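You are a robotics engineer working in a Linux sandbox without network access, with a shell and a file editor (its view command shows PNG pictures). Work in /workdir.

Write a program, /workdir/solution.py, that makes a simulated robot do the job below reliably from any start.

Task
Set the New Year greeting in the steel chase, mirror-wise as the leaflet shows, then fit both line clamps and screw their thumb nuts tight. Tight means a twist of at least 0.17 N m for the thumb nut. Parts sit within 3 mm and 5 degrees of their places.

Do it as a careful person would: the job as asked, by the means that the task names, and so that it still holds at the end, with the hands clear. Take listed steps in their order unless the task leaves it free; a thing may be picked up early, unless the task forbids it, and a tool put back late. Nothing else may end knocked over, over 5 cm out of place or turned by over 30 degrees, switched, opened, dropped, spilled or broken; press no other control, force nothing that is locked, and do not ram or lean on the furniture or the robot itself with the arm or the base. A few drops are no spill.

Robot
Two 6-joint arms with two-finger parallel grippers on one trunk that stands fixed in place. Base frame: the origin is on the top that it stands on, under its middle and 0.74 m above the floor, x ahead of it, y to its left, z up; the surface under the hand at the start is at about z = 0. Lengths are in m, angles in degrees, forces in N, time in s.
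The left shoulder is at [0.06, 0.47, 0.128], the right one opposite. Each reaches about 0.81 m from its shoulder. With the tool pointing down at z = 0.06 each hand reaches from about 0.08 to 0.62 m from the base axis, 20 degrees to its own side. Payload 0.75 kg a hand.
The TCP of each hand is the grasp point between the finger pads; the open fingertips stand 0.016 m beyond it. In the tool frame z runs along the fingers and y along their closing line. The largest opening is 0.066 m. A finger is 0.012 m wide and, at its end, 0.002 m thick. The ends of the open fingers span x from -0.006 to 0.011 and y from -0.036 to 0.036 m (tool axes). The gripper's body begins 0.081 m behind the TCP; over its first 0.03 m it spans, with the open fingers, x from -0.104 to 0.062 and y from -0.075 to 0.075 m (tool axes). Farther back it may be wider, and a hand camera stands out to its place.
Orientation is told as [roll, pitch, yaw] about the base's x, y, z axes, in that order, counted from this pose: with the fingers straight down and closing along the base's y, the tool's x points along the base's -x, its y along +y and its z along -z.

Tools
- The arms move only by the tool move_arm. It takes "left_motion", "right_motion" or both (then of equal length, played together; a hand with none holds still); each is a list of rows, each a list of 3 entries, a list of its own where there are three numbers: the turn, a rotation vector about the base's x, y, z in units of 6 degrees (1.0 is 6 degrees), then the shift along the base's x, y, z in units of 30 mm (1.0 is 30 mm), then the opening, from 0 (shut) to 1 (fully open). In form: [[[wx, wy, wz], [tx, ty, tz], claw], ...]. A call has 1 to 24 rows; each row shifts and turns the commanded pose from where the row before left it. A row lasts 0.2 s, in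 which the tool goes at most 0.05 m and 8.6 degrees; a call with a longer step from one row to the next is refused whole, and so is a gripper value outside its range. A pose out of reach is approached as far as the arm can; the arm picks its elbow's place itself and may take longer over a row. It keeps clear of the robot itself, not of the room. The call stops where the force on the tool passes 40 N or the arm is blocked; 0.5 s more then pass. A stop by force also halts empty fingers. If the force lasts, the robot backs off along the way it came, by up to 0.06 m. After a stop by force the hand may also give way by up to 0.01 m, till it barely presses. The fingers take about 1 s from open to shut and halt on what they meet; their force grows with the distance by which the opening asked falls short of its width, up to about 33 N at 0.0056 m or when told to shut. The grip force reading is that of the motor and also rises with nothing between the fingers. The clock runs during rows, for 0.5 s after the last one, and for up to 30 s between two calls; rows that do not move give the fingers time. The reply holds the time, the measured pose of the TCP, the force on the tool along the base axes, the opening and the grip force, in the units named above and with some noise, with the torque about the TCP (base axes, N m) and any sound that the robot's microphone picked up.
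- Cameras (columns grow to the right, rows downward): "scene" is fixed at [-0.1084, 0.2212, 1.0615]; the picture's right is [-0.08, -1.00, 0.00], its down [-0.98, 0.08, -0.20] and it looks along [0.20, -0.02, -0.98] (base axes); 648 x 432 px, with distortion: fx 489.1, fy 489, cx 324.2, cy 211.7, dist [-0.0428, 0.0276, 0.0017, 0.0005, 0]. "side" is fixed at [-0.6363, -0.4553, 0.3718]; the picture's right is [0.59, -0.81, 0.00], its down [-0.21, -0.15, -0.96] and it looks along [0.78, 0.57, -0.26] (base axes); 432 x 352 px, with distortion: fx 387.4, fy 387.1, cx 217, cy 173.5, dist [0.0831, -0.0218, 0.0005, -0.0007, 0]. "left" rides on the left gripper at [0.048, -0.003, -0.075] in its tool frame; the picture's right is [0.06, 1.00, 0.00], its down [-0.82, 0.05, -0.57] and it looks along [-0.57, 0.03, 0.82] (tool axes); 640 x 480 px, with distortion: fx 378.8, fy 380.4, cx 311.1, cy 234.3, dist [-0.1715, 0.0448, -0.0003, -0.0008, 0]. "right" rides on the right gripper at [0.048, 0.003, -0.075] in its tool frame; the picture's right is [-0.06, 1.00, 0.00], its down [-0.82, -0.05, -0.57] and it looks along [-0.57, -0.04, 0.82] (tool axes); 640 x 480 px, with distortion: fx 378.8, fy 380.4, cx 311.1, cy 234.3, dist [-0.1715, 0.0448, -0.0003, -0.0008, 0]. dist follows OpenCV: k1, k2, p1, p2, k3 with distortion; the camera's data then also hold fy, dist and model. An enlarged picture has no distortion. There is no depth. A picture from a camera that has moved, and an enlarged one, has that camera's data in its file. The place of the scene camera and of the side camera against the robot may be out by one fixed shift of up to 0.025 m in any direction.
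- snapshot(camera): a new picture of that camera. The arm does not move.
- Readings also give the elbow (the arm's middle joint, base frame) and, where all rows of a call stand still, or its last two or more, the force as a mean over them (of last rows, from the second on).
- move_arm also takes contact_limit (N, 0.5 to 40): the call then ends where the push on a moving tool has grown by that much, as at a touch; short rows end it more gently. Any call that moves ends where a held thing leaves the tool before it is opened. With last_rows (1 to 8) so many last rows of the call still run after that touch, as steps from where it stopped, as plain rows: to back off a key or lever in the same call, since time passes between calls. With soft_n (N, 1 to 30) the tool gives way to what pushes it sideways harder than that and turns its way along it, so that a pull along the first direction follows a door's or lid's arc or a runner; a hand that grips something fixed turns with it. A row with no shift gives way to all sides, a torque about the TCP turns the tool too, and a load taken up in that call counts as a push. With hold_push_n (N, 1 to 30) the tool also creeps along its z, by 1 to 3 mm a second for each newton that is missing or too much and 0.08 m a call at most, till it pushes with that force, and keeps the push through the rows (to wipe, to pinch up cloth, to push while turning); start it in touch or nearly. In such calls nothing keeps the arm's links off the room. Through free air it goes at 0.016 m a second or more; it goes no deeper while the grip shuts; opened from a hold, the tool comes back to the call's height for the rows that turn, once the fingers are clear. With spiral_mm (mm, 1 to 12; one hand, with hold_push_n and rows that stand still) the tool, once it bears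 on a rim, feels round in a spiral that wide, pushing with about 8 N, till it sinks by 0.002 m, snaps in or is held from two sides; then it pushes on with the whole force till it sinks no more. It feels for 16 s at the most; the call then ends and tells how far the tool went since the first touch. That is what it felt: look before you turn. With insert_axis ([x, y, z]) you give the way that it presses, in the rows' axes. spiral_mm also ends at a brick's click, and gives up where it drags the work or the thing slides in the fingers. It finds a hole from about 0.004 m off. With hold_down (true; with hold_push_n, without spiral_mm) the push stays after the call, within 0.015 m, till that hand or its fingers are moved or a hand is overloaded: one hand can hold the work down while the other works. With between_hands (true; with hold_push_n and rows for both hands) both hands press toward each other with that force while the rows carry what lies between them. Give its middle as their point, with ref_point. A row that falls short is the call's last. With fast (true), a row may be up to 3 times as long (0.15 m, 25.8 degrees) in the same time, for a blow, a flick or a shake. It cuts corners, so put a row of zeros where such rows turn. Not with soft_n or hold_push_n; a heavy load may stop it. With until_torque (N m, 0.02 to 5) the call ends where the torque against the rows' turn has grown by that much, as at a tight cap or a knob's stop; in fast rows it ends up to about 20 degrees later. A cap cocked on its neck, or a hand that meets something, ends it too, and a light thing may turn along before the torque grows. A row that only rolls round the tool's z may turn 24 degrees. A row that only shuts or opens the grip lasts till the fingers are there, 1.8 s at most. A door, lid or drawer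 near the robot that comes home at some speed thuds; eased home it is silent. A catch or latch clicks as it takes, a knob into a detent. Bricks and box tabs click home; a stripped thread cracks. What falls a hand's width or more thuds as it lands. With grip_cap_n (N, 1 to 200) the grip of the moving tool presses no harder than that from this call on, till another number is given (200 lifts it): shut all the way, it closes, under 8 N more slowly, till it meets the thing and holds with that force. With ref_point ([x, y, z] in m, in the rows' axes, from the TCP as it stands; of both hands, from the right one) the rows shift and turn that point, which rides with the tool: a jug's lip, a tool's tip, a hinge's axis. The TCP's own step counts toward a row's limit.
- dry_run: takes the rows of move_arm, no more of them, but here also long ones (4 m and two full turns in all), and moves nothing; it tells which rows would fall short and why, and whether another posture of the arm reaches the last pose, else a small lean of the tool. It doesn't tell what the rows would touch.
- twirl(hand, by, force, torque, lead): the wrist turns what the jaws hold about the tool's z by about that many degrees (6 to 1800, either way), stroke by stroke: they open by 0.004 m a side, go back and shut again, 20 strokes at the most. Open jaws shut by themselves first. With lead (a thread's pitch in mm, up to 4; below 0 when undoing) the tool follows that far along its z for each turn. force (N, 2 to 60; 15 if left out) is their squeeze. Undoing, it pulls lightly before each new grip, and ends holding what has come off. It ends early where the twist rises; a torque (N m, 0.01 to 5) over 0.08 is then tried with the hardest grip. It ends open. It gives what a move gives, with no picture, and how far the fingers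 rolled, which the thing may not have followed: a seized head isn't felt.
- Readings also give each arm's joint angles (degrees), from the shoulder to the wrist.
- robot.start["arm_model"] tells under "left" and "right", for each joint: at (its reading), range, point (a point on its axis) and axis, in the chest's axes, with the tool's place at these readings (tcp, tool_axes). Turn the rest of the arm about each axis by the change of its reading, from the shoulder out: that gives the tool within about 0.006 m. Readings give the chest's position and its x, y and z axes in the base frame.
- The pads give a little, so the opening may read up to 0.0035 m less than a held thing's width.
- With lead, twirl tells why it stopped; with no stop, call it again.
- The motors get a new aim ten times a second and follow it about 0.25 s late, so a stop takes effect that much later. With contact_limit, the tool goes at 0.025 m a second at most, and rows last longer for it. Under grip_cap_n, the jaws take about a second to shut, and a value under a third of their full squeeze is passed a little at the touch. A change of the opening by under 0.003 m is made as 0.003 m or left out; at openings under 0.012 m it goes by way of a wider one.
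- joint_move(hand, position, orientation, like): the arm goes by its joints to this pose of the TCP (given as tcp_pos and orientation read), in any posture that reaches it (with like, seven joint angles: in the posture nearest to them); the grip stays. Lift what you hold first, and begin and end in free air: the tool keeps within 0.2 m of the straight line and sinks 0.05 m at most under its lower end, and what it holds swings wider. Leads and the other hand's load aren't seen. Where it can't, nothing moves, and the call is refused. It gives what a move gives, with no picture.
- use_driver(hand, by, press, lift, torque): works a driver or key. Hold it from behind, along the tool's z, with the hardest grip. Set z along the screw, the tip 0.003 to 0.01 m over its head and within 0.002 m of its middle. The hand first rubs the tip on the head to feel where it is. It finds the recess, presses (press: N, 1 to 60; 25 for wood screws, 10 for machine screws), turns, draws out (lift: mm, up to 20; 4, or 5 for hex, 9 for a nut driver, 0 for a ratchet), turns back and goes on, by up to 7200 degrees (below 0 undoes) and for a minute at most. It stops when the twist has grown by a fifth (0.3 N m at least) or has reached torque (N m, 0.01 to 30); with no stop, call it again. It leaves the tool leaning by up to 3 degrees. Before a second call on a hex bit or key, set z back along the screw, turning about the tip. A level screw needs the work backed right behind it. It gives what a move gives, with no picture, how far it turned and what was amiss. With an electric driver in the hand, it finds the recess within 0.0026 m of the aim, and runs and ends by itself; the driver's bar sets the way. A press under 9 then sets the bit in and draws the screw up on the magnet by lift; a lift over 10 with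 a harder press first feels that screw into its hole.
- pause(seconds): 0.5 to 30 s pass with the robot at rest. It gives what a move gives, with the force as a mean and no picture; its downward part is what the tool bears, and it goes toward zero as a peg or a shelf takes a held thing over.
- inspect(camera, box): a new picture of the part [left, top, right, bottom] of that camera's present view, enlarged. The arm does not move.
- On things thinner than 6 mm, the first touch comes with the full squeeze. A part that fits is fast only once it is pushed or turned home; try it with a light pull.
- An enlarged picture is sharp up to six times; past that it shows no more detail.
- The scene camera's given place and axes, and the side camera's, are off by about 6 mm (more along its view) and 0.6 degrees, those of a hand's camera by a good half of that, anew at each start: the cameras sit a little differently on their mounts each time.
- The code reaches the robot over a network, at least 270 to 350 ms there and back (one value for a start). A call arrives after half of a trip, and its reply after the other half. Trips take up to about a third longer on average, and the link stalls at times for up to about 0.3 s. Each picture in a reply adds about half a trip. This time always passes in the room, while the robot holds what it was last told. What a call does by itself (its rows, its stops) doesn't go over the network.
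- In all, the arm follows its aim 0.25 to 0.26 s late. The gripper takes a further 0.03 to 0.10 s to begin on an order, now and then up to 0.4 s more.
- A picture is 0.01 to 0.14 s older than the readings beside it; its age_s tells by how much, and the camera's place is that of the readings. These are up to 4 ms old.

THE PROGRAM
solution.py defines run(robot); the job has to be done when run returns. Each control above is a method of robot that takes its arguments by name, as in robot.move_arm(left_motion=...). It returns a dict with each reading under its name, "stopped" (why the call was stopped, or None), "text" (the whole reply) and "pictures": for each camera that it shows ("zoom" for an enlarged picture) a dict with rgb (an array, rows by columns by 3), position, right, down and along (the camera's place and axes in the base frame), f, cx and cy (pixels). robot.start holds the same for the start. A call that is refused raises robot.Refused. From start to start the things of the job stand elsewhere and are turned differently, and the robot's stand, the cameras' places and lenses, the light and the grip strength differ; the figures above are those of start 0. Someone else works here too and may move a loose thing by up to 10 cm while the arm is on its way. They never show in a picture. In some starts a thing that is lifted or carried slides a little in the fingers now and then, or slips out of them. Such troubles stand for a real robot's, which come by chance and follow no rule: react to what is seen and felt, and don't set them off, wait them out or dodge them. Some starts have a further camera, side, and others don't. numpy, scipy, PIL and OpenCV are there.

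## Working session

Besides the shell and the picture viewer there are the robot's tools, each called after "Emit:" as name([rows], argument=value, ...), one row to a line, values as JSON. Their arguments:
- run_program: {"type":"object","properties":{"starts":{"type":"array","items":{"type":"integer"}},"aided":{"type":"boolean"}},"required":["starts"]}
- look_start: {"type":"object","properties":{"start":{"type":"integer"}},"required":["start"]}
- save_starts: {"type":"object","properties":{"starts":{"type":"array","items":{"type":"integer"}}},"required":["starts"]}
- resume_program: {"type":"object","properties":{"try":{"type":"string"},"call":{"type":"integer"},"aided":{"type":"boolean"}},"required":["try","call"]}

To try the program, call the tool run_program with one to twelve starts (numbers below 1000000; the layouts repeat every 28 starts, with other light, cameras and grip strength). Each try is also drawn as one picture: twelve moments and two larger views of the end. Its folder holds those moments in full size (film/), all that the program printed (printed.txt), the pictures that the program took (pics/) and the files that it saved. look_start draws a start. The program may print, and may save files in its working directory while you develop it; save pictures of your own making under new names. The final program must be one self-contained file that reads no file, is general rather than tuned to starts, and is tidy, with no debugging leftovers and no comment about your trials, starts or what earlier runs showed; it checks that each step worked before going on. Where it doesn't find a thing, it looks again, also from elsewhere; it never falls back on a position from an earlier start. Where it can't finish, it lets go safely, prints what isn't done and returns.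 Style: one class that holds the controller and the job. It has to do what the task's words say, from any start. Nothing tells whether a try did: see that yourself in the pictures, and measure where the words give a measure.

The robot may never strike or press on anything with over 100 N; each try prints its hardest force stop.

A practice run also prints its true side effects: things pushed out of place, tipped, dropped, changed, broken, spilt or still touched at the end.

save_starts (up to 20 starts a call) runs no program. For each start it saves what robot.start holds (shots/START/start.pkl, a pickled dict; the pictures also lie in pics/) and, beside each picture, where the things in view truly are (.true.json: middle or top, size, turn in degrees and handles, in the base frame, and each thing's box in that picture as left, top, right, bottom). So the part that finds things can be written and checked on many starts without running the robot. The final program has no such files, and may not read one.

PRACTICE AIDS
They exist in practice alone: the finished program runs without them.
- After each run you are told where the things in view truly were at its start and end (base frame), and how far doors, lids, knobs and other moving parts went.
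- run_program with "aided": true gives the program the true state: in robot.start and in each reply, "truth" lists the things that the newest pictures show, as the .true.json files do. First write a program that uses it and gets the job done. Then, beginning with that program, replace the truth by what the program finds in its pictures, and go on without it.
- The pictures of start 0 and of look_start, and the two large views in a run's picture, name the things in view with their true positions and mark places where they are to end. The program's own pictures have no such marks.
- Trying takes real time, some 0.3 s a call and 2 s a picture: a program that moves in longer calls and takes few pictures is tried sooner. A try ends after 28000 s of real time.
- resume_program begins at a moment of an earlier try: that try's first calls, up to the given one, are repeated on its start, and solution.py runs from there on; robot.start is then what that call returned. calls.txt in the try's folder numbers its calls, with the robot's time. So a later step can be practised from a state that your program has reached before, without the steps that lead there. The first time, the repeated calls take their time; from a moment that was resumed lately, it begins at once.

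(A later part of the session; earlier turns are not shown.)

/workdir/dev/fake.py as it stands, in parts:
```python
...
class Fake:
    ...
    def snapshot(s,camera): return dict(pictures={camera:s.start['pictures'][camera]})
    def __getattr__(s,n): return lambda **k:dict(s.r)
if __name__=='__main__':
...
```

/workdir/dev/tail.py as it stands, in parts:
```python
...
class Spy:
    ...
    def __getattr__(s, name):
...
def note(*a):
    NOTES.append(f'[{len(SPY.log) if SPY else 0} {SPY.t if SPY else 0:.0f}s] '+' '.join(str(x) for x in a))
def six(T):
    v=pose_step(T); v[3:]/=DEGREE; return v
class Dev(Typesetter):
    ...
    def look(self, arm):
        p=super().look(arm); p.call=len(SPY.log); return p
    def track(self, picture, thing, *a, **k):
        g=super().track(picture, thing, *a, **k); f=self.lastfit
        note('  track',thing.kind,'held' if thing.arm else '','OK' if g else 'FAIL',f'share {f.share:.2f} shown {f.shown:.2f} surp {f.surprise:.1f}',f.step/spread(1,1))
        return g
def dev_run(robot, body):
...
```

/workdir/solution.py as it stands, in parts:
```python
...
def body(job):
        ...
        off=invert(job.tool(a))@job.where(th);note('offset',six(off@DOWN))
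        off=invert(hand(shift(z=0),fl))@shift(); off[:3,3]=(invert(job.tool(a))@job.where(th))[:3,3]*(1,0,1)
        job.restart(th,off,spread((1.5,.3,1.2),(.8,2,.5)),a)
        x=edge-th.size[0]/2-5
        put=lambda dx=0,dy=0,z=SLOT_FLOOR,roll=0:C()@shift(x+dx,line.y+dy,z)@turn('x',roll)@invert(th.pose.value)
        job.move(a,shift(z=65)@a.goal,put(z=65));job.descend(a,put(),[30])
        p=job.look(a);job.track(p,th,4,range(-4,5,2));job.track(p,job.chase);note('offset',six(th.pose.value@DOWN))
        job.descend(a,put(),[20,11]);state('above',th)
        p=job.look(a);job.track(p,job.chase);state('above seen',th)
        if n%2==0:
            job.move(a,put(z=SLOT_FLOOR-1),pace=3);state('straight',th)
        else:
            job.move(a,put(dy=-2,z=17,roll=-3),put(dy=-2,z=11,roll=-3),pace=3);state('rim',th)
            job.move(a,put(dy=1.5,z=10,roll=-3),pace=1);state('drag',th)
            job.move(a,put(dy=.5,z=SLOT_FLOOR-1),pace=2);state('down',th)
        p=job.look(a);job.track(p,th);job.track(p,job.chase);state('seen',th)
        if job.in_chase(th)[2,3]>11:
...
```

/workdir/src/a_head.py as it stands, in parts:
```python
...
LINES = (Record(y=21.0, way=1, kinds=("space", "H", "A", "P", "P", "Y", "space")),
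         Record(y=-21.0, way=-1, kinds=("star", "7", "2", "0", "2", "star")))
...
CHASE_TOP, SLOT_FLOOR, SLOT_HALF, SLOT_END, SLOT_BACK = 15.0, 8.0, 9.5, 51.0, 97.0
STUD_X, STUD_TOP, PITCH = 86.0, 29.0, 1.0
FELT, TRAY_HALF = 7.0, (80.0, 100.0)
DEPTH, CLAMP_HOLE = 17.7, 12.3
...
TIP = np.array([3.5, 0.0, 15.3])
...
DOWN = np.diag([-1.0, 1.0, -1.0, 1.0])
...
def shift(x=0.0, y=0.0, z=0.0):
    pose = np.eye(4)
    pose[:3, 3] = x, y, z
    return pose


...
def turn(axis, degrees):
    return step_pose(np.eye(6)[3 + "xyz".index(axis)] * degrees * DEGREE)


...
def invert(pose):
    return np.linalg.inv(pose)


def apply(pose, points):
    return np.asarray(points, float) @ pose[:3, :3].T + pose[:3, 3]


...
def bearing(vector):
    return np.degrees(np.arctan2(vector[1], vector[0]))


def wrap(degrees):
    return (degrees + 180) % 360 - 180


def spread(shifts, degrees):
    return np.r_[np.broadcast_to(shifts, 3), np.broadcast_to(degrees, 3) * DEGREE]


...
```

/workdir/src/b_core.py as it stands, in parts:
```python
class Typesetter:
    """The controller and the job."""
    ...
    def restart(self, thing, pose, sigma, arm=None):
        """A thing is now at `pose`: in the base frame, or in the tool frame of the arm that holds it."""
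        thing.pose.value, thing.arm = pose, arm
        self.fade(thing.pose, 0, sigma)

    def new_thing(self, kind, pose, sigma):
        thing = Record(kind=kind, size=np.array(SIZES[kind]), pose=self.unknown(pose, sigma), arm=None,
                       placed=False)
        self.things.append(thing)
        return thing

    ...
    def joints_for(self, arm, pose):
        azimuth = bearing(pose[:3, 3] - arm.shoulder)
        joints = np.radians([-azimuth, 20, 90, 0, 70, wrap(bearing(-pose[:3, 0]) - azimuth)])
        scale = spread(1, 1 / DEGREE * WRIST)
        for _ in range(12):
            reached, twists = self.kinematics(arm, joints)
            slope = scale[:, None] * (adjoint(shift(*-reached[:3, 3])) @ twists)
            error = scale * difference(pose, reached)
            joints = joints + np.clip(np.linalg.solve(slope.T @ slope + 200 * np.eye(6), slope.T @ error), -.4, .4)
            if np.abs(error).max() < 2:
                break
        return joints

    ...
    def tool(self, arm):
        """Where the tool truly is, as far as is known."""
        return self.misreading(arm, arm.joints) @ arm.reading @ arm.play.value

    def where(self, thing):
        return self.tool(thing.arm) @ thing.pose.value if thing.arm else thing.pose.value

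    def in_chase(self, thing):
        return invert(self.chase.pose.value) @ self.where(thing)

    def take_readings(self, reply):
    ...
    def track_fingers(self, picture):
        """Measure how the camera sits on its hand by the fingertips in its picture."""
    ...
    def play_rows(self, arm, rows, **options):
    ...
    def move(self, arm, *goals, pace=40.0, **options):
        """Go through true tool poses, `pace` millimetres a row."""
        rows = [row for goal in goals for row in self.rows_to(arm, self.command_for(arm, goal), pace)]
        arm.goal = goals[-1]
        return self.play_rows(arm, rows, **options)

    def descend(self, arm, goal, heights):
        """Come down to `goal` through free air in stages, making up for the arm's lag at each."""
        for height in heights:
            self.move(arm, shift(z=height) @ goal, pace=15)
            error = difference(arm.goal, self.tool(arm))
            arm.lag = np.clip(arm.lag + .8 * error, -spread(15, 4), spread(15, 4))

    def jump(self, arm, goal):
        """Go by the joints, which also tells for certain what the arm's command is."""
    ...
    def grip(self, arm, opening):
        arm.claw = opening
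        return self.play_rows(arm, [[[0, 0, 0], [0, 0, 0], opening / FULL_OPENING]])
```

View /workdir/tmp/m.png

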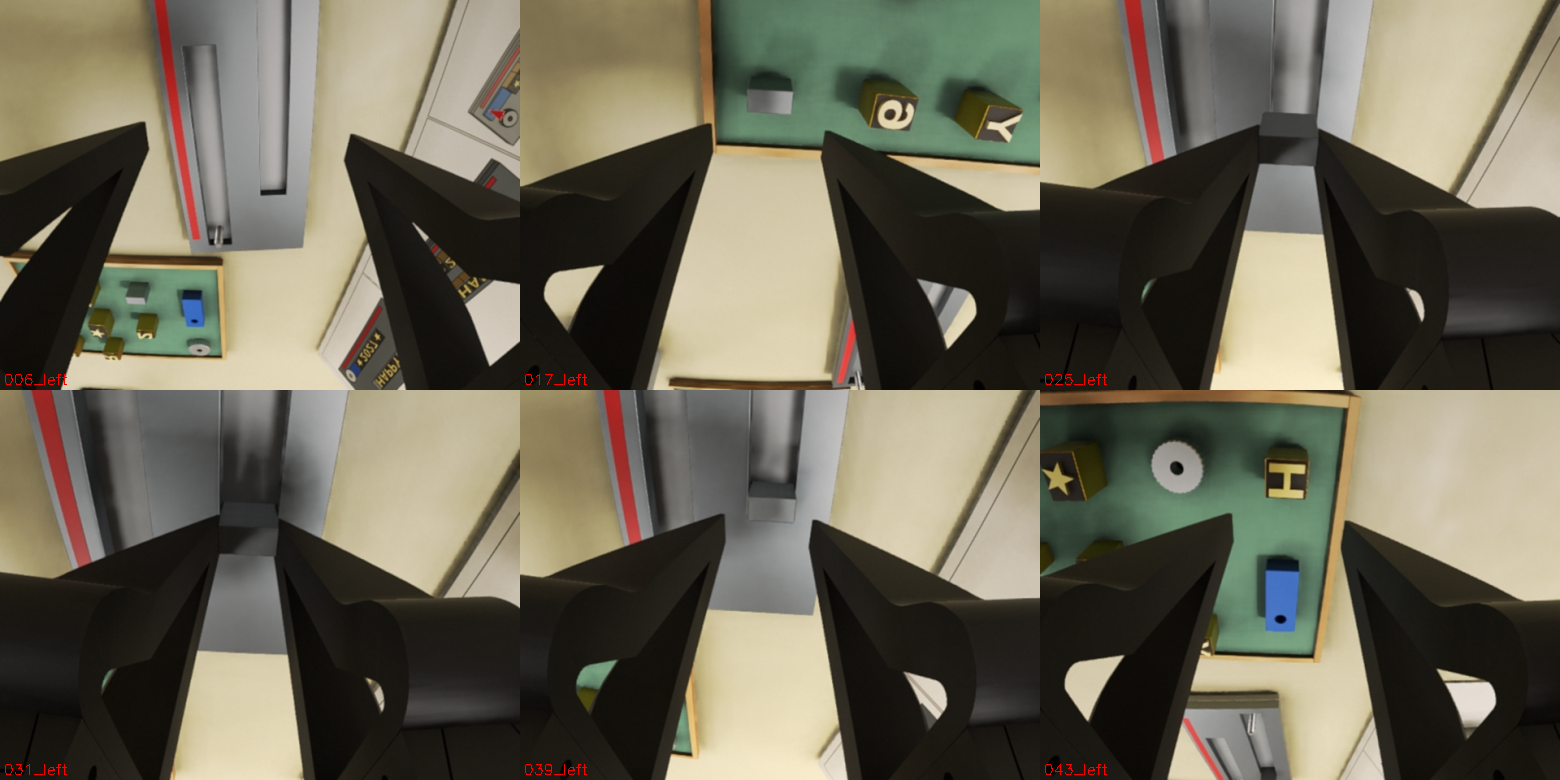

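```bash
cd /workdir && python -c "
import pickle,numpy as np
np.set_printoptions(precision=3,suppress=True,linewidth=200)
for n in (0,5):
  s=pickle.load(open(f'shots/{n}/start.pkl','rb'))
  for h in ('left','right'):
    m=s['arm_model'][h]
    print(h,s[h+'_joint angles'],s[h+'_tcp_pos'],s[h+'_orientation'])
    for k in m: print(' ',k,np.array(m[k]).tolist())
print(s.keys())
"
python - <<'E'
import json
T=json.load(open('/workdir/shots/0/pics/000_scene.true.json'))
for t in T['things']: print(t)
print({k:v for k,v in T.items() if k!='things'})
E
```

```text
left [-1.2, -14.4, 0.0, 99.9, -0.1, 95.1, -1.2] [0.3403, 0.4759, 0.2572] [0.1, 0.5, 0.0]
  at [-1.19, -14.43, 0.0, 99.93, -0.11, 95.09, -1.18]
  range [[-175.0, 175.0], [-104.0, 70.0], [0.0, 0.0], [2.0, 178.0], [-175.0, 175.0], [-105.0, 126.0], [-175.0, 175.0]]
  point [[0.06, 0.47, -0.048], [0.06, 0.47, 0.0], [0.06, 0.47, 0.0], [0.0429, 0.4696, 0.3054], [0.2423, 0.4738, 0.3211], [0.342, 0.4759, 0.3289], [0.3409, 0.476, 0.2242]]
  axis [[0.0, 0.0, -1.0], [-0.0208, 0.9998, 0.0], [0.0, 0.0, 0.0], [-0.0208, 0.9998, 0.0], [-0.9967, -0.0207, -0.0784], [-0.0209, 0.9998, 0.0018], [0.0103, -0.0016, 0.9999]]
  slides [False, False, False, False, False, False, False]
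  tcp [0.34, 0.4762, 0.1292]
  tool_axes [[-1.0, -0.0012, 0.0095], [-0.0012, 1.0, 0.0016], [-0.0095, 0.0016, -1.0]]
right [64.2, 44.1, 0.0, 24.6, 0.1, 112.0, 64.0] [0.2901, 0.0054, 0.2113] [-0.6, 0.3, 0.2]
  at [64.17, 44.11, 0.0, 24.59, 0.08, 112.02, 63.98]
  range [[-175.0, 175.0], [-104.0, 70.0], [0.0, 0.0], [2.0, 178.0], [-175.0, 175.0], [-105.0, 126.0], [-175.0, 175.0]]
  point [[0.06, -0.47, -0.048], [0.06, -0.47, 0.0], [0.06, -0.47, 0.0], [0.1696, -0.2436, 0.174], [0.2508, -0.0758, 0.2466], [0.2914, 0.008, 0.283], [0.2907, 0.0069, 0.1782]]
  axis [[0.0, 0.0, 1.0], [-0.9001, 0.4357, 0.0], [0.0, 0.0, 0.0], [-0.9001, 0.4357, 0.0], [0.4059, 0.8386, 0.3632], [-0.9003, 0.4352, 0.0013], [-0.0067, -0.0108, -0.9999]]
  slides [False, False, False, False, False, False, False]
  tcp [0.2901, 0.0059, 0.0832]
  tool_axes [[-1.0, -0.003, 0.0059], [-0.0031, 0.9999, -0.0108], [-0.0059, -0.0108, -0.9999]]
left [16.9, -14.8, 0.0, 91.7, 0.0, 103.6, 16.9] [0.3199, 0.3913, 0.3014] [0.2, 0.4, 0.0]
  at [16.9, -14.76, 0.0, 91.7, -0.04, 103.58, 16.87]
  range [[-175.0, 175.0], [-104.0, 70.0], [0.0, 0.0], [2.0, 178.0], [-175.0, 175.0], [-105.0, 126.0], [-175.0, 175.0]]
  point [[0.06, 0.47, -0.048], [0.06, 0.47, 0.0], [0.06, 0.47, 0.0], [0.042, 0.4755, 0.3053], [0.2284, 0.4188, 0.3505], [0.3216, 0.3905, 0.3731], [0.3207, 0.3909, 0.2683]]
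  axis [[0.0, 0.0, -1.0], [0.2908, 0.9568, 0.0], [0.0, 0.0, 0.0], [0.2908, 0.9568, 0.0], [-0.9321, 0.2832, -0.2259], [0.2906, 0.9568, 0.0007], [0.0085, -0.0033, 1.0]]
  slides [False, False, False, False, False, False, False]
  tcp [0.32, 0.3912, 0.1734]
  tool_axes [[-1.0, -0.0003, 0.0077], [-0.0003, 1.0, 0.0033], [-0.0077, 0.0033, -1.0]]
right [0.0, -4.0, 0.0, 99.3, -0.1, 85.3, -0.2] [0.3952, -0.4704, 0.204] [-0.1, 0.6, 0.2]
  at [0.01, -3.96, 0.0, 99.28, -0.14, 85.33, -0.21]
  range [[-175.0, 175.0], [-104.0, 70.0], [0.0, 0.0], [2.0, 178.0], [-175.0, 175.0], [-105.0, 126.0], [-175.0, 175.0]]
  point [[0.06, -0.47, -0.048], [0.06, -0.47, 0.0], [0.06, -0.47, 0.0], [0.0987, -0.47, 0.3034], [0.2978, -0.47, 0.2849], [0.3974, -0.47, 0.2756], [0.3962, -0.4702, 0.1709]]
  axis [[0.0, 0.0, 1.0], [-0.0001, 1.0, 0.0], [0.0, 0.0, 0.0], [-0.0001, 1.0, 0.0], [0.9957, 0.0001, -0.0927], [-0.0003, 1.0, -0.0024], [-0.0113, -0.0024, -0.9999]]
  slides [False, False, False, False, False, False, False]
  tcp [0.3952, -0.4704, 0.0759]
  tool_axes [[-0.9999, -0.0031, 0.0105], [-0.0031, 1.0, -0.0024], [-0.0105, -0.0024, -0.9999]]
dict_keys(['stopped', 'text', 'time_s', 'left_tcp_pos', 'left_orientation', 'left_ft_force', 'left_ft_torque', 'left_opening', 'left_grip_force', 'left_joint angles', 'left_elbow', 'right_tcp_pos', 'right_orientation', 'right_ft_force', 'right_ft_torque', 'right_opening', 'right_grip_force', 'right_joint angles', 'right_elbow', 'chest position', 'chest axes', 'pictures', 'arm_model'])
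{'name': 'steel type chase', 'centre': [0.193, 0.018, 0.015], 'size': [0.21, 0.092, 0.029], 'yaw': -102.0, 'tilt': 0, 'foot_top_z': [0.0, 0.029], 'box': [357, 141, 455, 194]}
{'name': 'blank spacer', 'centre': [0.129, -0.194, 0.017], 'size': [0.01, 0.018, 0.019], 'yaw': -100.0, 'tilt': 0, 'foot_top_z': [0.007, 0.026], 'box': [503, 181, 510, 192]}
{'name': 'letter h type', 'centre': [0.18, 0.332, 0.019], 'size': [0.017, 0.018, 0.023], 'yaw': -84.0, 'tilt': 0, 'foot_top_z': [0.007, 0.03], 'box': [260, 177, 270, 189]}
{'name': 'letter a type', 'centre': [0.086, 0.27, 0.019], 'size': [0.018, 0.018, 0.023], 'yaw': -84.0, 'tilt': 0, 'foot_top_z': [0.007, 0.03], 'box': [291, 217, 301, 228]}
{'name': 'letter p type', 'centre': [0.08, -0.186, 0.019], 'size': [0.014, 0.018, 0.023], 'yaw': -100.0, 'tilt': 0, 'foot_top_z': [0.007, 0.03], 'box': [501, 204, 512, 214]}
{'name': 'letter p type', 'centre': [0.031, 0.317, 0.019], 'size': [0.014, 0.018, 0.023], 'yaw': -84.0, 'tilt': 0, 'foot_top_z': [0.007, 0.03], 'box': [272, 245, 280, 256]}
{'name': 'letter y type', 'centre': [0.141, 0.223, 0.019], 'size': [0.016, 0.018, 0.023], 'yaw': -84.0, 'tilt': 0, 'foot_top_z': [0.007, 0.03], 'box': [312, 191, 320, 202]}
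{'name': 'blank spacer', 'centre': [0.042, 0.213, 0.017], 'size': [0.01, 0.018, 0.019], 'yaw': -84.0, 'tilt': 0, 'foot_top_z': [0.007, 0.026], 'box': [321, 237, 328, 246]}
{'name': 'line clamp', 'centre': [0.188, 0.258, 0.013], 'size': [0.046, 0.018, 0.012], 'yaw': -84.0, 'tilt': 0, 'foot_top_z': [0.007, 0.019], 'box': [288, 171, 310, 184]}
{'name': 'star type', 'centre': [0.071, -0.237, 0.019], 'size': [0.023, 0.018, 0.023], 'yaw': -100.0, 'tilt': 0, 'foot_top_z': [0.007, 0.03], 'box': [523, 206, 537, 217]}
{'name': 'figure two type', 'centre': [0.12, -0.246, 0.019], 'size': [0.014, 0.018, 0.023], 'yaw': -100.0, 'tilt': 0, 'foot_top_z': [0.007, 0.03], 'box': [526, 184, 535, 195]}
{'name': 'figure nought type', 'centre': [0.013, -0.28, 0.019], 'size': [0.014, 0.018, 0.023], 'yaw': -100.0, 'tilt': 0, 'foot_top_z': [0.007, 0.03], 'box': [549, 231, 560, 241]}
{'name': 'figure two type', 'centre': [0.036, 0.265, 0.019], 'size': [0.014, 0.018, 0.023], 'yaw': -84.0, 'tilt': 0, 'foot_top_z': [0.007, 0.03], 'box': [296, 241, 304, 251]}
{'name': 'figure seven type', 'centre': [0.031, -0.177, 0.019], 'size': [0.013, 0.018, 0.023], 'yaw': -100.0, 'tilt': 0, 'foot_top_z': [0.007, 0.03], 'box': [501, 227, 511, 237]}
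{'name': 'star type', 'centre': [0.081, 0.322, 0.019], 'size': [0.023, 0.018, 0.023], 'yaw': -84.0, 'tilt': 0, 'foot_top_z': [0.007, 0.03], 'box': [265, 222, 279, 233]}
{'name': 'line clamp', 'centre': [0.174, -0.23, 0.013], 'size': [0.046, 0.018, 0.012], 'yaw': -100.0, 'tilt': 0, 'foot_top_z': [0.007, 0.019], 'box': [508, 161, 530, 172]}
{'time_s': 0.0}
```

```bash
cd /workdir && python - <<'E'
import re
s=open('src/b_core.py').read()
s=s.replace("""        joints = np.radians([-azimuth, 20, 90, 0, 70, wrap(bearing(-pose[:3, 0]) - azimuth)])""",
"""        roll = wrap(bearing(-pose[:3, 0]) - azimuth)
        joints = np.radians([-arm.side * azimuth, 20, 90, 0, 70, arm.side * roll])""")
open('src/b_core.py','w').write(s)
E
cat > dev/reach.py <<'E'
import sys,pickle,json,numpy as np
exec(open('src/a_head.py').read()+open('src/b_core.py').read())
np.set_printoptions(precision=0,suppress=True,linewidth=220)
names={'blank':'space','h':'H','a':'A','p':'P','y':'Y','star':'star','two':'2','nought':'0','seven':'7','line':'clamp'}
hand=lambda spot,flip,tilt=0: spot @ turn('z', flip) @ turn('y', -tilt) @ DOWN @ shift(*-TIP)
for n in range(28):
    st=pickle.load(open(f'shots/{n}/start.pkl','rb'));T=json.load(open(f'shots/{n}/pics/000_scene.true.json'))['things']
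    job=Typesetter(Record(start=st))
    P=lambda t,z: shift(t['centre'][0]*1e3,t['centre'][1]*1e3,z)@turn('z',t['yaw'])
    if 'chase' not in T[0]['name']: print(n,'no chase',T[0]['name']);continue
    C=P(T[0],0)
    def info(a,g):
        j=np.degrees(job.joints_for(a,g));return np.linalg.norm(apply(g,(0,0,-200))-a.shoulder),j
    out=f"{n} chase {C[:2,3]} {T[0]['yaw']:.0f} "
    for a in job.arms:
        r=[info(a,hand(C@shift(x,y,z),0))[0] for x,y,z in ((-86,21,22),(86,-21,22),(-46,21,20),(46,21,20),(-40,-21,20),(40,-21,20))]
        out+=f"\n    {a.name} reach {np.array(r)} roll0 {info(a,hand(C,0))[1][5]:.0f}"
        ths=[t for t in T[1:] if (t['centre'][1]>C[1,3]/1e3)==(a.side>0)]
        if ths:
            js=np.array([np.r_[info(a,hand(P(t,19),0))] for t in ths])
            out+=f" tray reach {js[:,0].min():.0f}-{js[:,0].max():.0f} roll {js[:,6].min():.0f}..{js[:,6].max():.0f} elbow {js[:,3].max():.0f} sh {js[:,2].min():.0f}..{js[:,2].max():.0f} wr {js[:,5].min():.0f} w {js[:,1].max():.0f} minr {min(np.hypot(*t['centre'][:2]) for t in ths)*1e3:.0f}"
    print(out)
E
python dev/reach.py
```

```text
0 chase [193.  18.] -102 
    left reach [427. 554. 458. 536. 442. 512.] roll0 -28 tray reach 186-284 roll -34..16 elbow 155 sh -26..-4 wr 48 w 100 minr 217
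    right reach [600. 430. 560. 471. 552. 474.] roll0 177 tray reach 220-310 roll -174..176 elbow 149 sh -17..0 wr 48 w 104 minr 180
1 chase [221.  -6.] -119 
    left reach [481. 564. 503. 562. 475. 529.] roll0 -47 tray reach 218-325 roll -14..29 elbow 149 sh -18..3 wr 48 w 95 minr 186
    right reach [580. 423. 541. 452. 542. 465.] roll0 -170 tray reach 209-344 roll 138..165 elbow 151 sh -20..6 wr 48 w 79 minr 223
2 chase [212.  -6.] -107 
    left reach [462. 576. 490. 563. 470. 536.] roll0 -35 tray reach 203-320 roll -8..36 elbow 152 sh -22..2 wr 48 w 96 minr 193
    right reach [582. 414. 542. 453. 536. 458.] roll0 179 tray reach 206-322 roll 145..175 elbow 152 sh -21..3 wr 48 w 78 minr 226
3 chase [147.  36.] -85 
    left reach [380. 541. 418. 506. 419. 496.] roll0 -6 tray reach 188-320 roll -56..-13 elbow 155 sh -26..2 wr 48 w 77 minr 255
    right reach [608. 435. 570. 484. 555. 478.] roll0 165 tray reach 195-325 roll 138..168 elbow 154 sh -24..3 wr 48 w 101 minr 197
4 chase [237.  43.] -56 
    left reach [393. 565. 430. 519. 445. 520.] roll0 11 tray reach 209-337 roll -51..-12 elbow 151 sh -20..5 wr 48 w 66 minr 278
    right reach [621. 488. 595. 543. 560. 512.] roll0 127 tray reach 251-410 roll 114..134 elbow 142 sh -10..17 wr 48 w 69 minr 258
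5 chase [283.  31.] -95 
    left reach [451. 571. 481. 556. 463. 531.] roll0 -32 tray reach 231-347 roll -40..-4 elbow 146 sh -15..7 wr 48 w 55 minr 321
    right reach [643. 470. 605. 521. 587. 512.] roll0 161 tray reach 226-324 roll -173..177 elbow 148 sh -16..3 wr 48 w 86 minr 195
6 chase [189.  41.] -99 
    left reach [402. 534. 434. 513. 420. 491.] roll0 -26 tray reach 192-302 roll -44..-1 elbow 154 sh -25..-1 wr 48 w 88 minr 220
    right reach [621. 450. 582. 492. 572. 494.] roll0 175 tray reach 263-355 roll -171..180 elbow 140 sh -8..8 wr 48 w 112 minr 143
7 chase [185.   7.] -86 
    left reach [419. 575. 456. 543. 453. 530.] roll0 -11 tray reach 213-316 roll -35..7 elbow 150 sh -19..2 wr 48 w 80 minr 227
    right reach [588. 416. 551. 467. 533. 458.] roll0 161 tray reach 240-333 roll -179..172 elbow 145 sh -13..4 wr 48 w 108 minr 158
8 chase [243.  47.] -106 
    left reach [430. 533. 456. 524. 433. 495.] roll0 -39 tray reach 216-364 roll -62..-26 elbow 150 sh -18..10 wr 48 w 55 minr 331
    right reach [642. 471. 602. 512. 594. 515.] roll0 176 tray reach 283-439 roll 128..147 elbow 136 sh -4..22 wr 49 w 64 minr 262
9 chase [159.  67.] -124 
    left reach [398. 479. 418. 476. 390. 444.] roll0 -47 tray reach 188-337 roll -69..-29 elbow 155 sh -26..5 wr 48 w 61 minr 320
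    right reach [625. 488. 588. 504. 598. 527.] roll0 -156 tray reach 254-380 roll 145..170 elbow 142 sh -10..12 wr 48 w 75 minr 209
10 chase [129.   9.] -80 
    left reach [399. 567. 437. 527. 444. 522.] roll0 1 tray reach 184-283 roll -40..10 elbow 156 sh -27..-4 wr 48 w 100 minr 225
    right reach [579. 407. 542. 458. 524. 449.] roll0 162 tray reach 227-329 roll -175..176 elbow 147 sh -16..4 wr 48 w 85 minr 194
11 chase [189.  22.] -102 
    left reach [422. 550. 453. 531. 438. 508.] roll0 -28 tray reach 207-313 roll -38..4 elbow 151 sh -21..1 wr 48 w 84 minr 217
    right reach [602. 432. 563. 473. 555. 477.] roll0 177 tray reach 230-354 roll 144..171 elbow 147 sh -15..8 wr 48 w 81 minr 194
12 chase [179.  30.] -70 
    left reach [388. 558. 426. 515. 435. 513.] roll0 5 tray reach 191-288 roll -31..19 elbow 155 sh -25..-3 wr 48 w 94 minr 219
    right reach [605. 443. 571. 498. 545. 478.] roll0 146 tray reach 203-355 roll 125..150 elbow 152 sh -22..8 wr 48 w 87 minr 221
13 chase [284.  39.] -112 
    left reach [467. 545. 488. 545. 459. 512.] roll0 -49 tray reach 210-364 roll -69..-34 elbow 151 sh -20..10 wr 48 w 64 minr 298
    right reach [649. 479. 609. 519. 602. 523.] roll0 178 tray reach 236-383 roll 133..157 elbow 145 sh -14..13 wr 48 w 65 minr 269
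14 chase [170.   2.] -97 
    left reach [428. 571. 462. 545. 452. 527.] roll0 -20 tray reach 214-363 roll -63..-26 elbow 150 sh -19..9 wr 48 w 72 minr 260
    right reach [579. 408. 540. 451. 530. 452.] roll0 174 tray reach 188-314 roll 140..171 elbow 155 sh -26..1 wr 48 w 92 minr 216
15 chase [251.  31.] -81 
    left reach [421. 572. 457. 543. 451. 528.] roll0 -14 tray reach 194-322 roll -52..-11 elbow 154 sh -24..3 wr 48 w 62 minr 301
    right reach [628. 462. 593. 517. 569. 499.] roll0 150 tray reach 248-406 roll 115..134 elbow 143 sh -11..16 wr 48 w 69 minr 256
16 chase [255.  12.] -93 
    left reach [450. 582. 482. 562. 468. 540.] roll0 -26 tray reach 214-365 roll -85..-54 elbow 150 sh -19..10 wr 48 w 55 minr 346
    right reach [615. 442. 577. 493. 559. 484.] roll0 161 tray reach 238-387 roll 130..154 elbow 145 sh -13..13 wr 48 w 70 minr 246
17 chase [209.  27.] -80 
    left reach [405. 565. 443. 531. 442. 519.] roll0 -9 tray reach 218-354 roll -53..-16 elbow 149 sh -18..8 wr 48 w 62 minr 293
    right reach [612. 444. 576. 497. 554. 483.] roll0 153 tray reach 229-343 roll 150..178 elbow 147 sh -15..6 wr 48 w 71 minr 237
18 chase [219.  -7.] -56 
    left reach [432. 605. 469. 556. 486. 561.] roll0 15 tray reach 209-328 roll -45..-6 elbow 151 sh -20..4 wr 48 w 84 minr 212
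    right reach [569. 437. 543. 491. 508. 460.] roll0 127 tray reach 225-361 roll 139..165 elbow 148 sh -16..9 wr 48 w 76 minr 222
19 chase [204.  23.] -65 
    left reach [401. 572. 438. 528. 450. 527.] roll0 7 tray reach 201-353 roll -73..-36 elbow 153 sh -22..8 wr 48 w 70 minr 285
    right reach [601. 448. 570. 504. 539. 479.] roll0 138 tray reach 213-341 roll 141..169 elbow 150 sh -19..6 wr 48 w 75 minr 232
20 chase [270.  54.] -88 
    left reach [418. 552. 451. 531. 438. 510.] roll0 -25 tray reach 192-342 roll -69..-30 elbow 154 sh -25..6 wr 48 w 64 minr 307
    right reach [658. 487. 621. 540. 600. 527.] roll0 156 tray reach 281-393 roll 155..179 elbow 136 sh -5..14 wr 49 w 88 minr 126
21 chase [266.  18.] -103 
    left reach [462. 570. 490. 560. 468. 531.] roll0 -37 tray reach 201-353 roll -71..-34 elbow 153 sh -22..8 wr 48 w 63 minr 306
    right reach [624. 451. 585. 497. 573. 495.] roll0 170 tray reach 218-339 roll 145..173 elbow 149 sh -18..5 wr 49 w 78 minr 216
22 chase [222.  21.] -74 
    left reach [412. 576. 450. 539. 453. 531.] roll0 -4 tray reach 187-303 roll -48..-5 elbow 155 sh -26..-1 wr 48 w 73 minr 263
    right reach [608. 446. 574. 502. 547. 481.] roll0 145 tray reach 196-342 roll 129..156 elbow 153 sh -23..6 wr 48 w 82 minr 233
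23 chase [167.   0.] -95 
    left reach [427. 573. 462. 546. 454. 529.] roll0 -18 tray reach 197-304 roll -41..3 elbow 153 sh -23..-1 wr 48 w 93 minr 211
    right reach [577. 406. 538. 450. 527. 449.] roll0 172 tray reach 224-314 roll -174..176 elbow 148 sh -17..1 wr 48 w 96 minr 187
24 chase [208. -33.] -82 
    left reach [460. 620. 498. 586. 497. 575.] roll0 -8 tray reach 216-316 roll -25..18 elbow 149 sh -18..2 wr 48 w 86 minr 211
    right reach [556. 388. 520. 442. 497. 427.] roll0 153 tray reach 177-287 roll 145..179 elbow 157 sh -29..-4 wr 48 w 92 minr 227
25 chase [160. -21.] -114 
    left reach [464. 576. 492. 564. 471. 537.] roll0 -35 tray reach 190-314 roll -51..-9 elbow 155 sh -25..1 wr 48 w 93 minr 219
    right reach [549. 394. 510. 421. 512. 436.] roll0 -169 tray reach 202-324 roll 143..173 elbow 152 sh -22..3 wr 48 w 82 minr 216
26 chase [367.  65.] 95 
    left reach [581. 461. 545. 468. 561. 496.] roll0 148 tray reach 263-407 roll 87..106 elbow 140 sh -8..17 wr 48 w 31 minr 442
    right reach [549. 711. 580. 656. 609. 673.] roll0 -35 tray reach 402-569 roll -83..-68 elbow 108 sh 16..48 wr 56 w 44 minr 411
27 chase [215. -10.] -122 
    left reach [486. 563. 507. 563. 477. 529.] roll0 -50 tray reach 214-366 roll -65..-29 elbow 150 sh -19..10 wr 48 w 79 minr 237
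    right reach [573. 420. 534. 446. 537. 462.] roll0 -167 tray reach 196-334 roll 134..163 elbow 154 sh -24..5 wr 48 w 81 minr 233
```

```bash
cd /workdir && cat > dev/exp2.py <<'E'
def hand(spot, flip, tilt=0):
    return spot @ turn('z', flip) @ turn('y', -tilt) @ DOWN @ shift(*-TIP)
def natural(arm, spot):
    return 0 if spot[:2,0] @ (spot[:2,3]-arm.shoulder[:2]) > 0 else 180
VIEWS=[]
def body(job):
    T=SPY.start['truth']
    P=lambda t,z: shift(t['centre'][0]*1e3,t['centre'][1]*1e3,z)@turn('z',t['yaw'])
    job.chase=job.new_thing('chase',P(T[0],0),spread((5,5,.2),(.05,.05,2)))
    park=lambda a: shift(330,440*a.side,160)@DOWN
    for a in job.arms[::-1]: job.jump(a,park(a))
    C=lambda:job.chase.pose.value
    for a,line in zip(job.arms,LINES):
        mine=[t for t in T[1:] if (t['centre'][1]>T[0]['centre'][1])==(a.side>0)]
        fl=natural(a,C())
        for k,(x,z,yaw) in enumerate(((-30,110,0),(-20,60,35),(0,50,-30))):
            g=hand(C()@turn('z',fl)@shift(x,0,z),yaw)
            (job.jump if k==0 else job.move)(a,shift(z=15)@g); job.descend(a,g,[0])
            p=job.look(a)
            if k==0: note('fingers',job.track_fingers(p),a.seat.value[:3,3])
            job.track(p,job.chase,25 if k==0 else 0,range(-8,9,2))
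        note('chase',six(C()))
        cl=[t for t in mine if 'clamp' in t['name']][0]
        tray=P(cl,0)@shift(-25*a.side,-75)
        job.move(a,shift(z=60)@a.goal)
        for x,y in ((-40,-50),(40,-50),(40,50),(-40,50)):
            pt=apply(tray,(x,y,100))
            job.move(a,shift(*pt)@turn('z',bearing(pt-a.shoulder))@DOWN)
            p=job.look(a);VIEWS.append(dict(call=p.call,arm=a.name,tool=job.tool(a),seat=a.seat.value,opening=a.opening,pt=pt,tray=tray))
        pickle.dump(VIEWS,open('views.pkl','wb'))
        def state(tag,th):
            r=SPY.last
            note(tag,'pose',six(job.in_chase(th)),'err',six(invert(C())@job.tool(a)@invert(a.goal)@C())[3:],(invert(C())[:3,:3]@(job.tool(a)-a.goal)[:3,3]),'F',invert(C())[:3,:3]@r[a.name+'_ft_force'],'op',a.opening,r[a.name+'_grip_force'])
        def pick(th,grasp,width):
            gp=lambda:job.where(th)@grasp
            a.claw=width+14
            job.move(a,shift(z=60)@gp());job.descend(a,gp(),[35])
            job.track(job.look(a),th,12,range(-12,13,4) if th.kind!='nut' else [0])
            job.descend(a,gp(),[14,0,0]);note('at grip',six(invert(grasp)),six(invert(job.tool(a))@job.where(th)))
            job.track(job.look(a),th)
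            job.grip(a,0);note('gripped',a.opening,SPY.last[a.name+'_grip_force'])
            off=invert(job.tool(a))@job.where(th);off[1,3]=0
            job.restart(th,off,spread((1.5,.3,1.2),(.8,2,.5)),a)
        # clamp
        th=job.new_thing('clamp',P(cl,FELT),spread((4,4,.2),(.1,.1,3)))
        tgt=shift(-line.way*STUD_X,line.y,SLOT_FLOOR)@turn('z',180 if line.way>0 else 0)@shift(-CLAMP_HOLE)
        rolls={f:[abs(np.degrees(job.joints_for(a,hand(s,f))[5])) for s in (job.where(th),C()@tgt)] for f in (0,180)};note(rolls)
        f=min(rolls,key=lambda f:max(rolls[f]))
        pick(th,hand(shift(6,0,5),f),DEPTH)
        put=lambda z:C()@shift(z=z)@tgt@invert(th.pose.value)
        job.move(a,shift(z=65)@a.goal,put(60));job.descend(a,put(0),[38])
        p=job.look(a);job.track(p,th,4,range(-4,5,2));job.track(p,job.chase);note('offset',six(th.pose.value))
        job.descend(a,put(0),[30,24]);state('above',th)
        p=job.look(a);job.track(p,th);job.track(p,job.chase);state('above seen',th)
        job.descend(a,put(0),[23.5]);state('above',th)
        job.move(a,put(14),pace=3);state('on stud',th)
        p=job.look(a);job.track(p,th);job.track(p,job.chase);state('seen',th)
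        if job.in_chase(th)[2,3]>26:
            r=job.play_rows(a,[[[0,0,0],[0,0,0],0]]*3,hold_push_n=8,spiral_mm=3);note(r['text']);state('spiral',th)
        job.move(a,put(2.5),pace=3);state('down',th)
        p=job.look(a);job.track(p,th);job.track(p,job.chase);state('seen',th)
        w=job.where(th);job.grip(a,28);job.restart(th,C()@tgt,spread((1.5,.7,2.5),(1,1,1)))
        job.move(a,shift(z=55)@a.goal);job.jump(a,a.goal);job.descend(a,a.goal,[-15])
        p=job.look(a);job.track(p,job.chase);job.track(p,th,4,range(-4,5,2));note('PLACED clamp',six(job.in_chase(th)),'chase',six(C()))
        job.move(a,shift(z=40)@a.goal)
        # nut
        pt=apply(tray,(-52,25,FELT) if a.side>0 else (52,75,FELT))
        th=job.new_thing('nut',shift(*pt)@turn('z',bearing(pt-a.shoulder)),spread((4,4,.2),(.1,.1,.1)))
        pick(th,shift(z=1.5)@DOWN@shift(z=-TIP[2]),25)
        stud=apply(C(),(-line.way*STUD_X,line.y,0))
        tgt=shift(-line.way*STUD_X,line.y,STUD_TOP)@turn('z',natural(a,C()))
        job.move(a,shift(z=65)@a.goal,put(40));job.descend(a,put(0),[18])
        p=job.look(a);job.track(p,th,4,[0]);job.track(p,job.chase);note('offset',six(th.pose.value))
        job.descend(a,put(0),[9,3]);state('above',th)
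        p=job.look(a);job.track(p,th);job.track(p,job.chase);state('above seen',th)
        job.descend(a,put(0),[2.5]);state('above',th)
        job.move(a,put(-4),pace=2);state('on stud',th)
        p=job.look(a);job.track(p,th);job.track(p,job.chase);state('seen',th)
        for k in range(3):
            r=SPY.twirl(hand=a.name,by=1800,force=15,torque=.2,lead=1);job.take_readings(r);note(r['text']);state('twirl',th)
            p=job.look(a)
            if r['stopped']: break
        a.aim=a.reading;a.claw=a.opening
        job.move(a,shift(z=40)@job.tool(a));job.look(a)
        job.things.remove(th)
        job.move(a,shift(z=90)@a.goal);job.jump(a,park(a))
def run(robot): dev_run(robot,body)
E
cat src/a_head.py src/b_core.py dev/tail.py dev/exp2.py > solution.py && python - <<'E'
import re
s=open('/workdir/dev/fake.py').read()
s=s.replace("def __getattr__(s,n): return lambda **k:dict(s.r)","def __getattr__(s,n): return lambda **k:dict(s.r)")
E
python dev/fake.py 0; tail -5 tmp/notes.txt | cut -c1-200
```

```text
cpu 2
chest position: [0.0001, 0.0, 0.128]
chest axes: [[1.0, -0.0004, 0.0], [0.0004, 1.0, 0.0], [0.0, 0.0, 1.0]]
[137 0s] twirl pose [  86.  -21.   25.    0.    0. -180.] err [ 0. -0.  0.] [-0.  0. -0.] F [1.27 0.27 0.5 ] op 17.0 0.0
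[142 0s] left offsets [0. 0. 0. 0. 0. 0.] seat [ 53.15  -2.17 -77.16]
[142 0s] right offsets [0. 0. 0. 0. 0. 0.] seat [ 45.74   2.31 -71.04]
```

Emit:
run_program(starts=[0,6,20], aided=true)

```text
start 0: the program ran to its end; ended at 510 s after 140 calls; force stops 0; side effects: none; picture: runs/010_start0/film.png
truly, at the start (base frame, m): steel type chase middle [0.193, 0.018, 0.015], turned -102.0 degrees; blank spacer middle [0.129, -0.194, 0.017], turned -100.0 degrees; letter h type middle [0.18, 0.332, 0.019], turned -84.0 degrees; letter a type middle [0.086, 0.27, 0.019], turned -84.0 degrees; letter p type middle [0.08, -0.186, 0.019], turned -100.0 degrees; letter p type middle [0.031, 0.317, 0.019], turned -84.0 degrees; letter y type middle [0.141, 0.223, 0.019], turned -84.0 degrees; blank spacer middle [0.042, 0.213, 0.017], turned -84.0 degrees; line clamp middle [0.188, 0.258, 0.013], turned -84.0 degrees; star type middle [0.071, -0.237, 0.019], turned -100.0 degrees; figure two type middle [0.12, -0.246, 0.019], turned -100.0 degrees; figure nought type middle [0.013, -0.28, 0.019], turned -100.0 degrees; figure two type middle [0.036, 0.265, 0.019], turned -84.0 degrees; figure seven type middle [0.031, -0.177, 0.019], turned -100.0 degrees; star type middle [0.081, 0.322, 0.019], turned -84.0 degrees; line clamp middle [0.174, -0.23, 0.013], turned -100.0 degrees
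truly, at the end (base frame, m): steel type chase middle [0.193, 0.018, 0.015], turned -101.0 degrees; blank spacer middle [0.129, -0.194, 0.017], turned -100.0 degrees; letter h type middle [0.18, 0.332, 0.019], turned -84.0 degrees; letter a type middle [0.086, 0.27, 0.019], turned -84.0 degrees; letter p type middle [0.08, -0.186, 0.019], turned -100.0 degrees; letter p type middle [0.031, 0.317, 0.019], turned -84.0 degrees; letter y type middle [0.141, 0.223, 0.019], turned -84.0 degrees; blank spacer middle [0.042, 0.213, 0.017], turned -84.0 degrees; line clamp middle [0.186, 0.259, 0.013], turned -85.0 degrees; star type middle [0.071, -0.237, 0.019], turned -100.0 degrees; figure two type middle [0.12, -0.246, 0.019], turned -100.0 degrees; figure nought type middle [0.013, -0.28, 0.019], turned -100.0 degrees; figure two type middle [0.036, 0.265, 0.019], turned -84.0 degrees; figure seven type middle [0.031, -0.177, 0.019], turned -100.0 degrees; star type middle [0.081, 0.322, 0.019], turned -84.0 degrees; line clamp middle [0.171, -0.234, 0.013], turned -99.0 degrees
cpu 2

start 6: the program ran to its end; ended at 286 s after 135 calls; force stops 0; side effects: none; picture: runs/010_start6/film.png
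truly, at the start (base frame, m): steel type chase middle [0.189, 0.041, 0.015], turned -99.0 degrees; blank spacer middle [0.072, -0.143, 0.017], turned -92.0 degrees; letter h type middle [0.215, 0.316, 0.019], turned -89.0 degrees; letter a type middle [0.116, 0.263, 0.019], turned -89.0 degrees; letter p type middle [0.022, -0.142, 0.019], turned -92.0 degrees; letter p type middle [0.065, 0.314, 0.019], turned -89.0 degrees; letter y type middle [0.167, 0.212, 0.019], turned -89.0 degrees; blank spacer middle [0.067, 0.21, 0.017], turned -89.0 degrees; line clamp middle [0.217, 0.242, 0.013], turned -89.0 degrees; star type middle [0.021, -0.194, 0.019], turned -92.0 degrees; figure two type middle [0.071, -0.195, 0.019], turned -92.0 degrees; figure nought type middle [-0.031, -0.244, 0.019], turned -92.0 degrees; figure two type middle [0.066, 0.262, 0.019], turned -89.0 degrees; figure seven type middle [-0.028, -0.14, 0.019], turned -92.0 degrees; star type middle [0.115, 0.315, 0.019], turned -89.0 degrees; line clamp middle [0.121, -0.172, 0.013], turned -92.0 degrees
truly, at the end (base frame, m): steel type chase middle [0.184, 0.045, 0.015], turned -96.0 degrees; blank spacer middle [0.072, -0.143, 0.017], turned -92.0 degrees; letter h type middle [0.215, 0.316, 0.019], turned -89.0 degrees; letter a type middle [0.116, 0.263, 0.019], turned -89.0 degrees; letter p type middle [0.022, -0.142, 0.019], turned -92.0 degrees; letter p type middle [0.065, 0.314, 0.019], turned -89.0 degrees; letter y type middle [0.167, 0.212, 0.019], turned -89.0 degrees; blank spacer middle [0.067, 0.21, 0.017], turned -89.0 degrees; line clamp middle [0.212, 0.116, 0.014], turned 85.0 degrees; star type middle [0.021, -0.194, 0.019], turned -92.0 degrees; figure two type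 middle [0.071, -0.195, 0.019], turned -92.0 degrees; figure nought type middle [-0.031, -0.244, 0.019], turned -92.0 degrees; figure two type middle [0.066, 0.262, 0.019], turned -89.0 degrees; figure seven type middle [-0.028, -0.14, 0.019], turned -92.0 degrees; star type middle [0.115, 0.315, 0.019], turned -89.0 degrees; line clamp middle [0.155, -0.013, 0.017], turned -98.0 degrees
cpu 2

start 20: the program ran to its end; ended at 403 s after 139 calls; force stops 0; side effects: none; picture: runs/010_start20/film.png
truly, at the start (base frame, m): steel type chase middle [0.27, 0.054, 0.015], turned -88.0 degrees; blank spacer middle [0.172, -0.105, 0.017], turned -91.0 degrees; letter h type middle [0.324, 0.351, 0.019], turned -94.0 degrees; letter a type middle [0.22, 0.306, 0.019], turned -94.0 degrees; letter p type middle [0.122, -0.104, 0.019], turned -91.0 degrees; letter p type middle [0.174, 0.361, 0.019], turned -94.0 degrees; letter y type middle [0.267, 0.251, 0.019], turned -94.0 degrees; blank spacer middle [0.167, 0.258, 0.017], turned -94.0 degrees; line clamp middle [0.318, 0.276, 0.013], turned -94.0 degrees; star type middle [0.121, -0.156, 0.019], turned -91.0 degrees; figure two type middle [0.171, -0.157, 0.019], turned -91.0 degrees; figure nought type middle [0.07, -0.206, 0.019], turned -91.0 degrees; figure two type middle [0.17, 0.309, 0.019], turned -94.0 degrees; figure seven type middle [0.073, -0.103, 0.019], turned -91.0 degrees; star type middle [0.224, 0.358, 0.019], turned -94.0 degrees; line clamp middle [0.222, -0.134, 0.013], turned -91.0 degrees
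truly, at the end (base frame, m): steel type chase middle [0.27, 0.054, 0.015], turned -88.0 degrees; blank spacer middle [0.172, -0.105, 0.017], turned -91.0 degrees; letter h type middle [0.324, 0.351, 0.019], turned -94.0 degrees; letter a type middle [0.22, 0.306, 0.019], turned -94.0 degrees; letter p type middle [0.122, -0.104, 0.019], turned -91.0 degrees; letter p type middle [0.174, 0.361, 0.019], turned -94.0 degrees; letter y type middle [0.267, 0.251, 0.019], turned -94.0 degrees; blank spacer middle [0.167, 0.258, 0.017], turned -94.0 degrees; line clamp middle [0.288, 0.127, 0.014], turned 92.0 degrees; star type middle [0.121, -0.156, 0.019], turned -91.0 degrees; figure two type middle [0.171, -0.157, 0.019], turned -91.0 degrees; figure nought type middle [0.07, -0.206, 0.019], turned -91.0 degrees; figure two type middle [0.17, 0.309, 0.019], turned -94.0 degrees; figure seven type middle [0.073, -0.103, 0.019], turned -91.0 degrees; star type middle [0.224, 0.358, 0.019], turned -94.0 degrees; line clamp middle [0.252, -0.021, 0.014], turned -87.0 degrees
cpu 2
```

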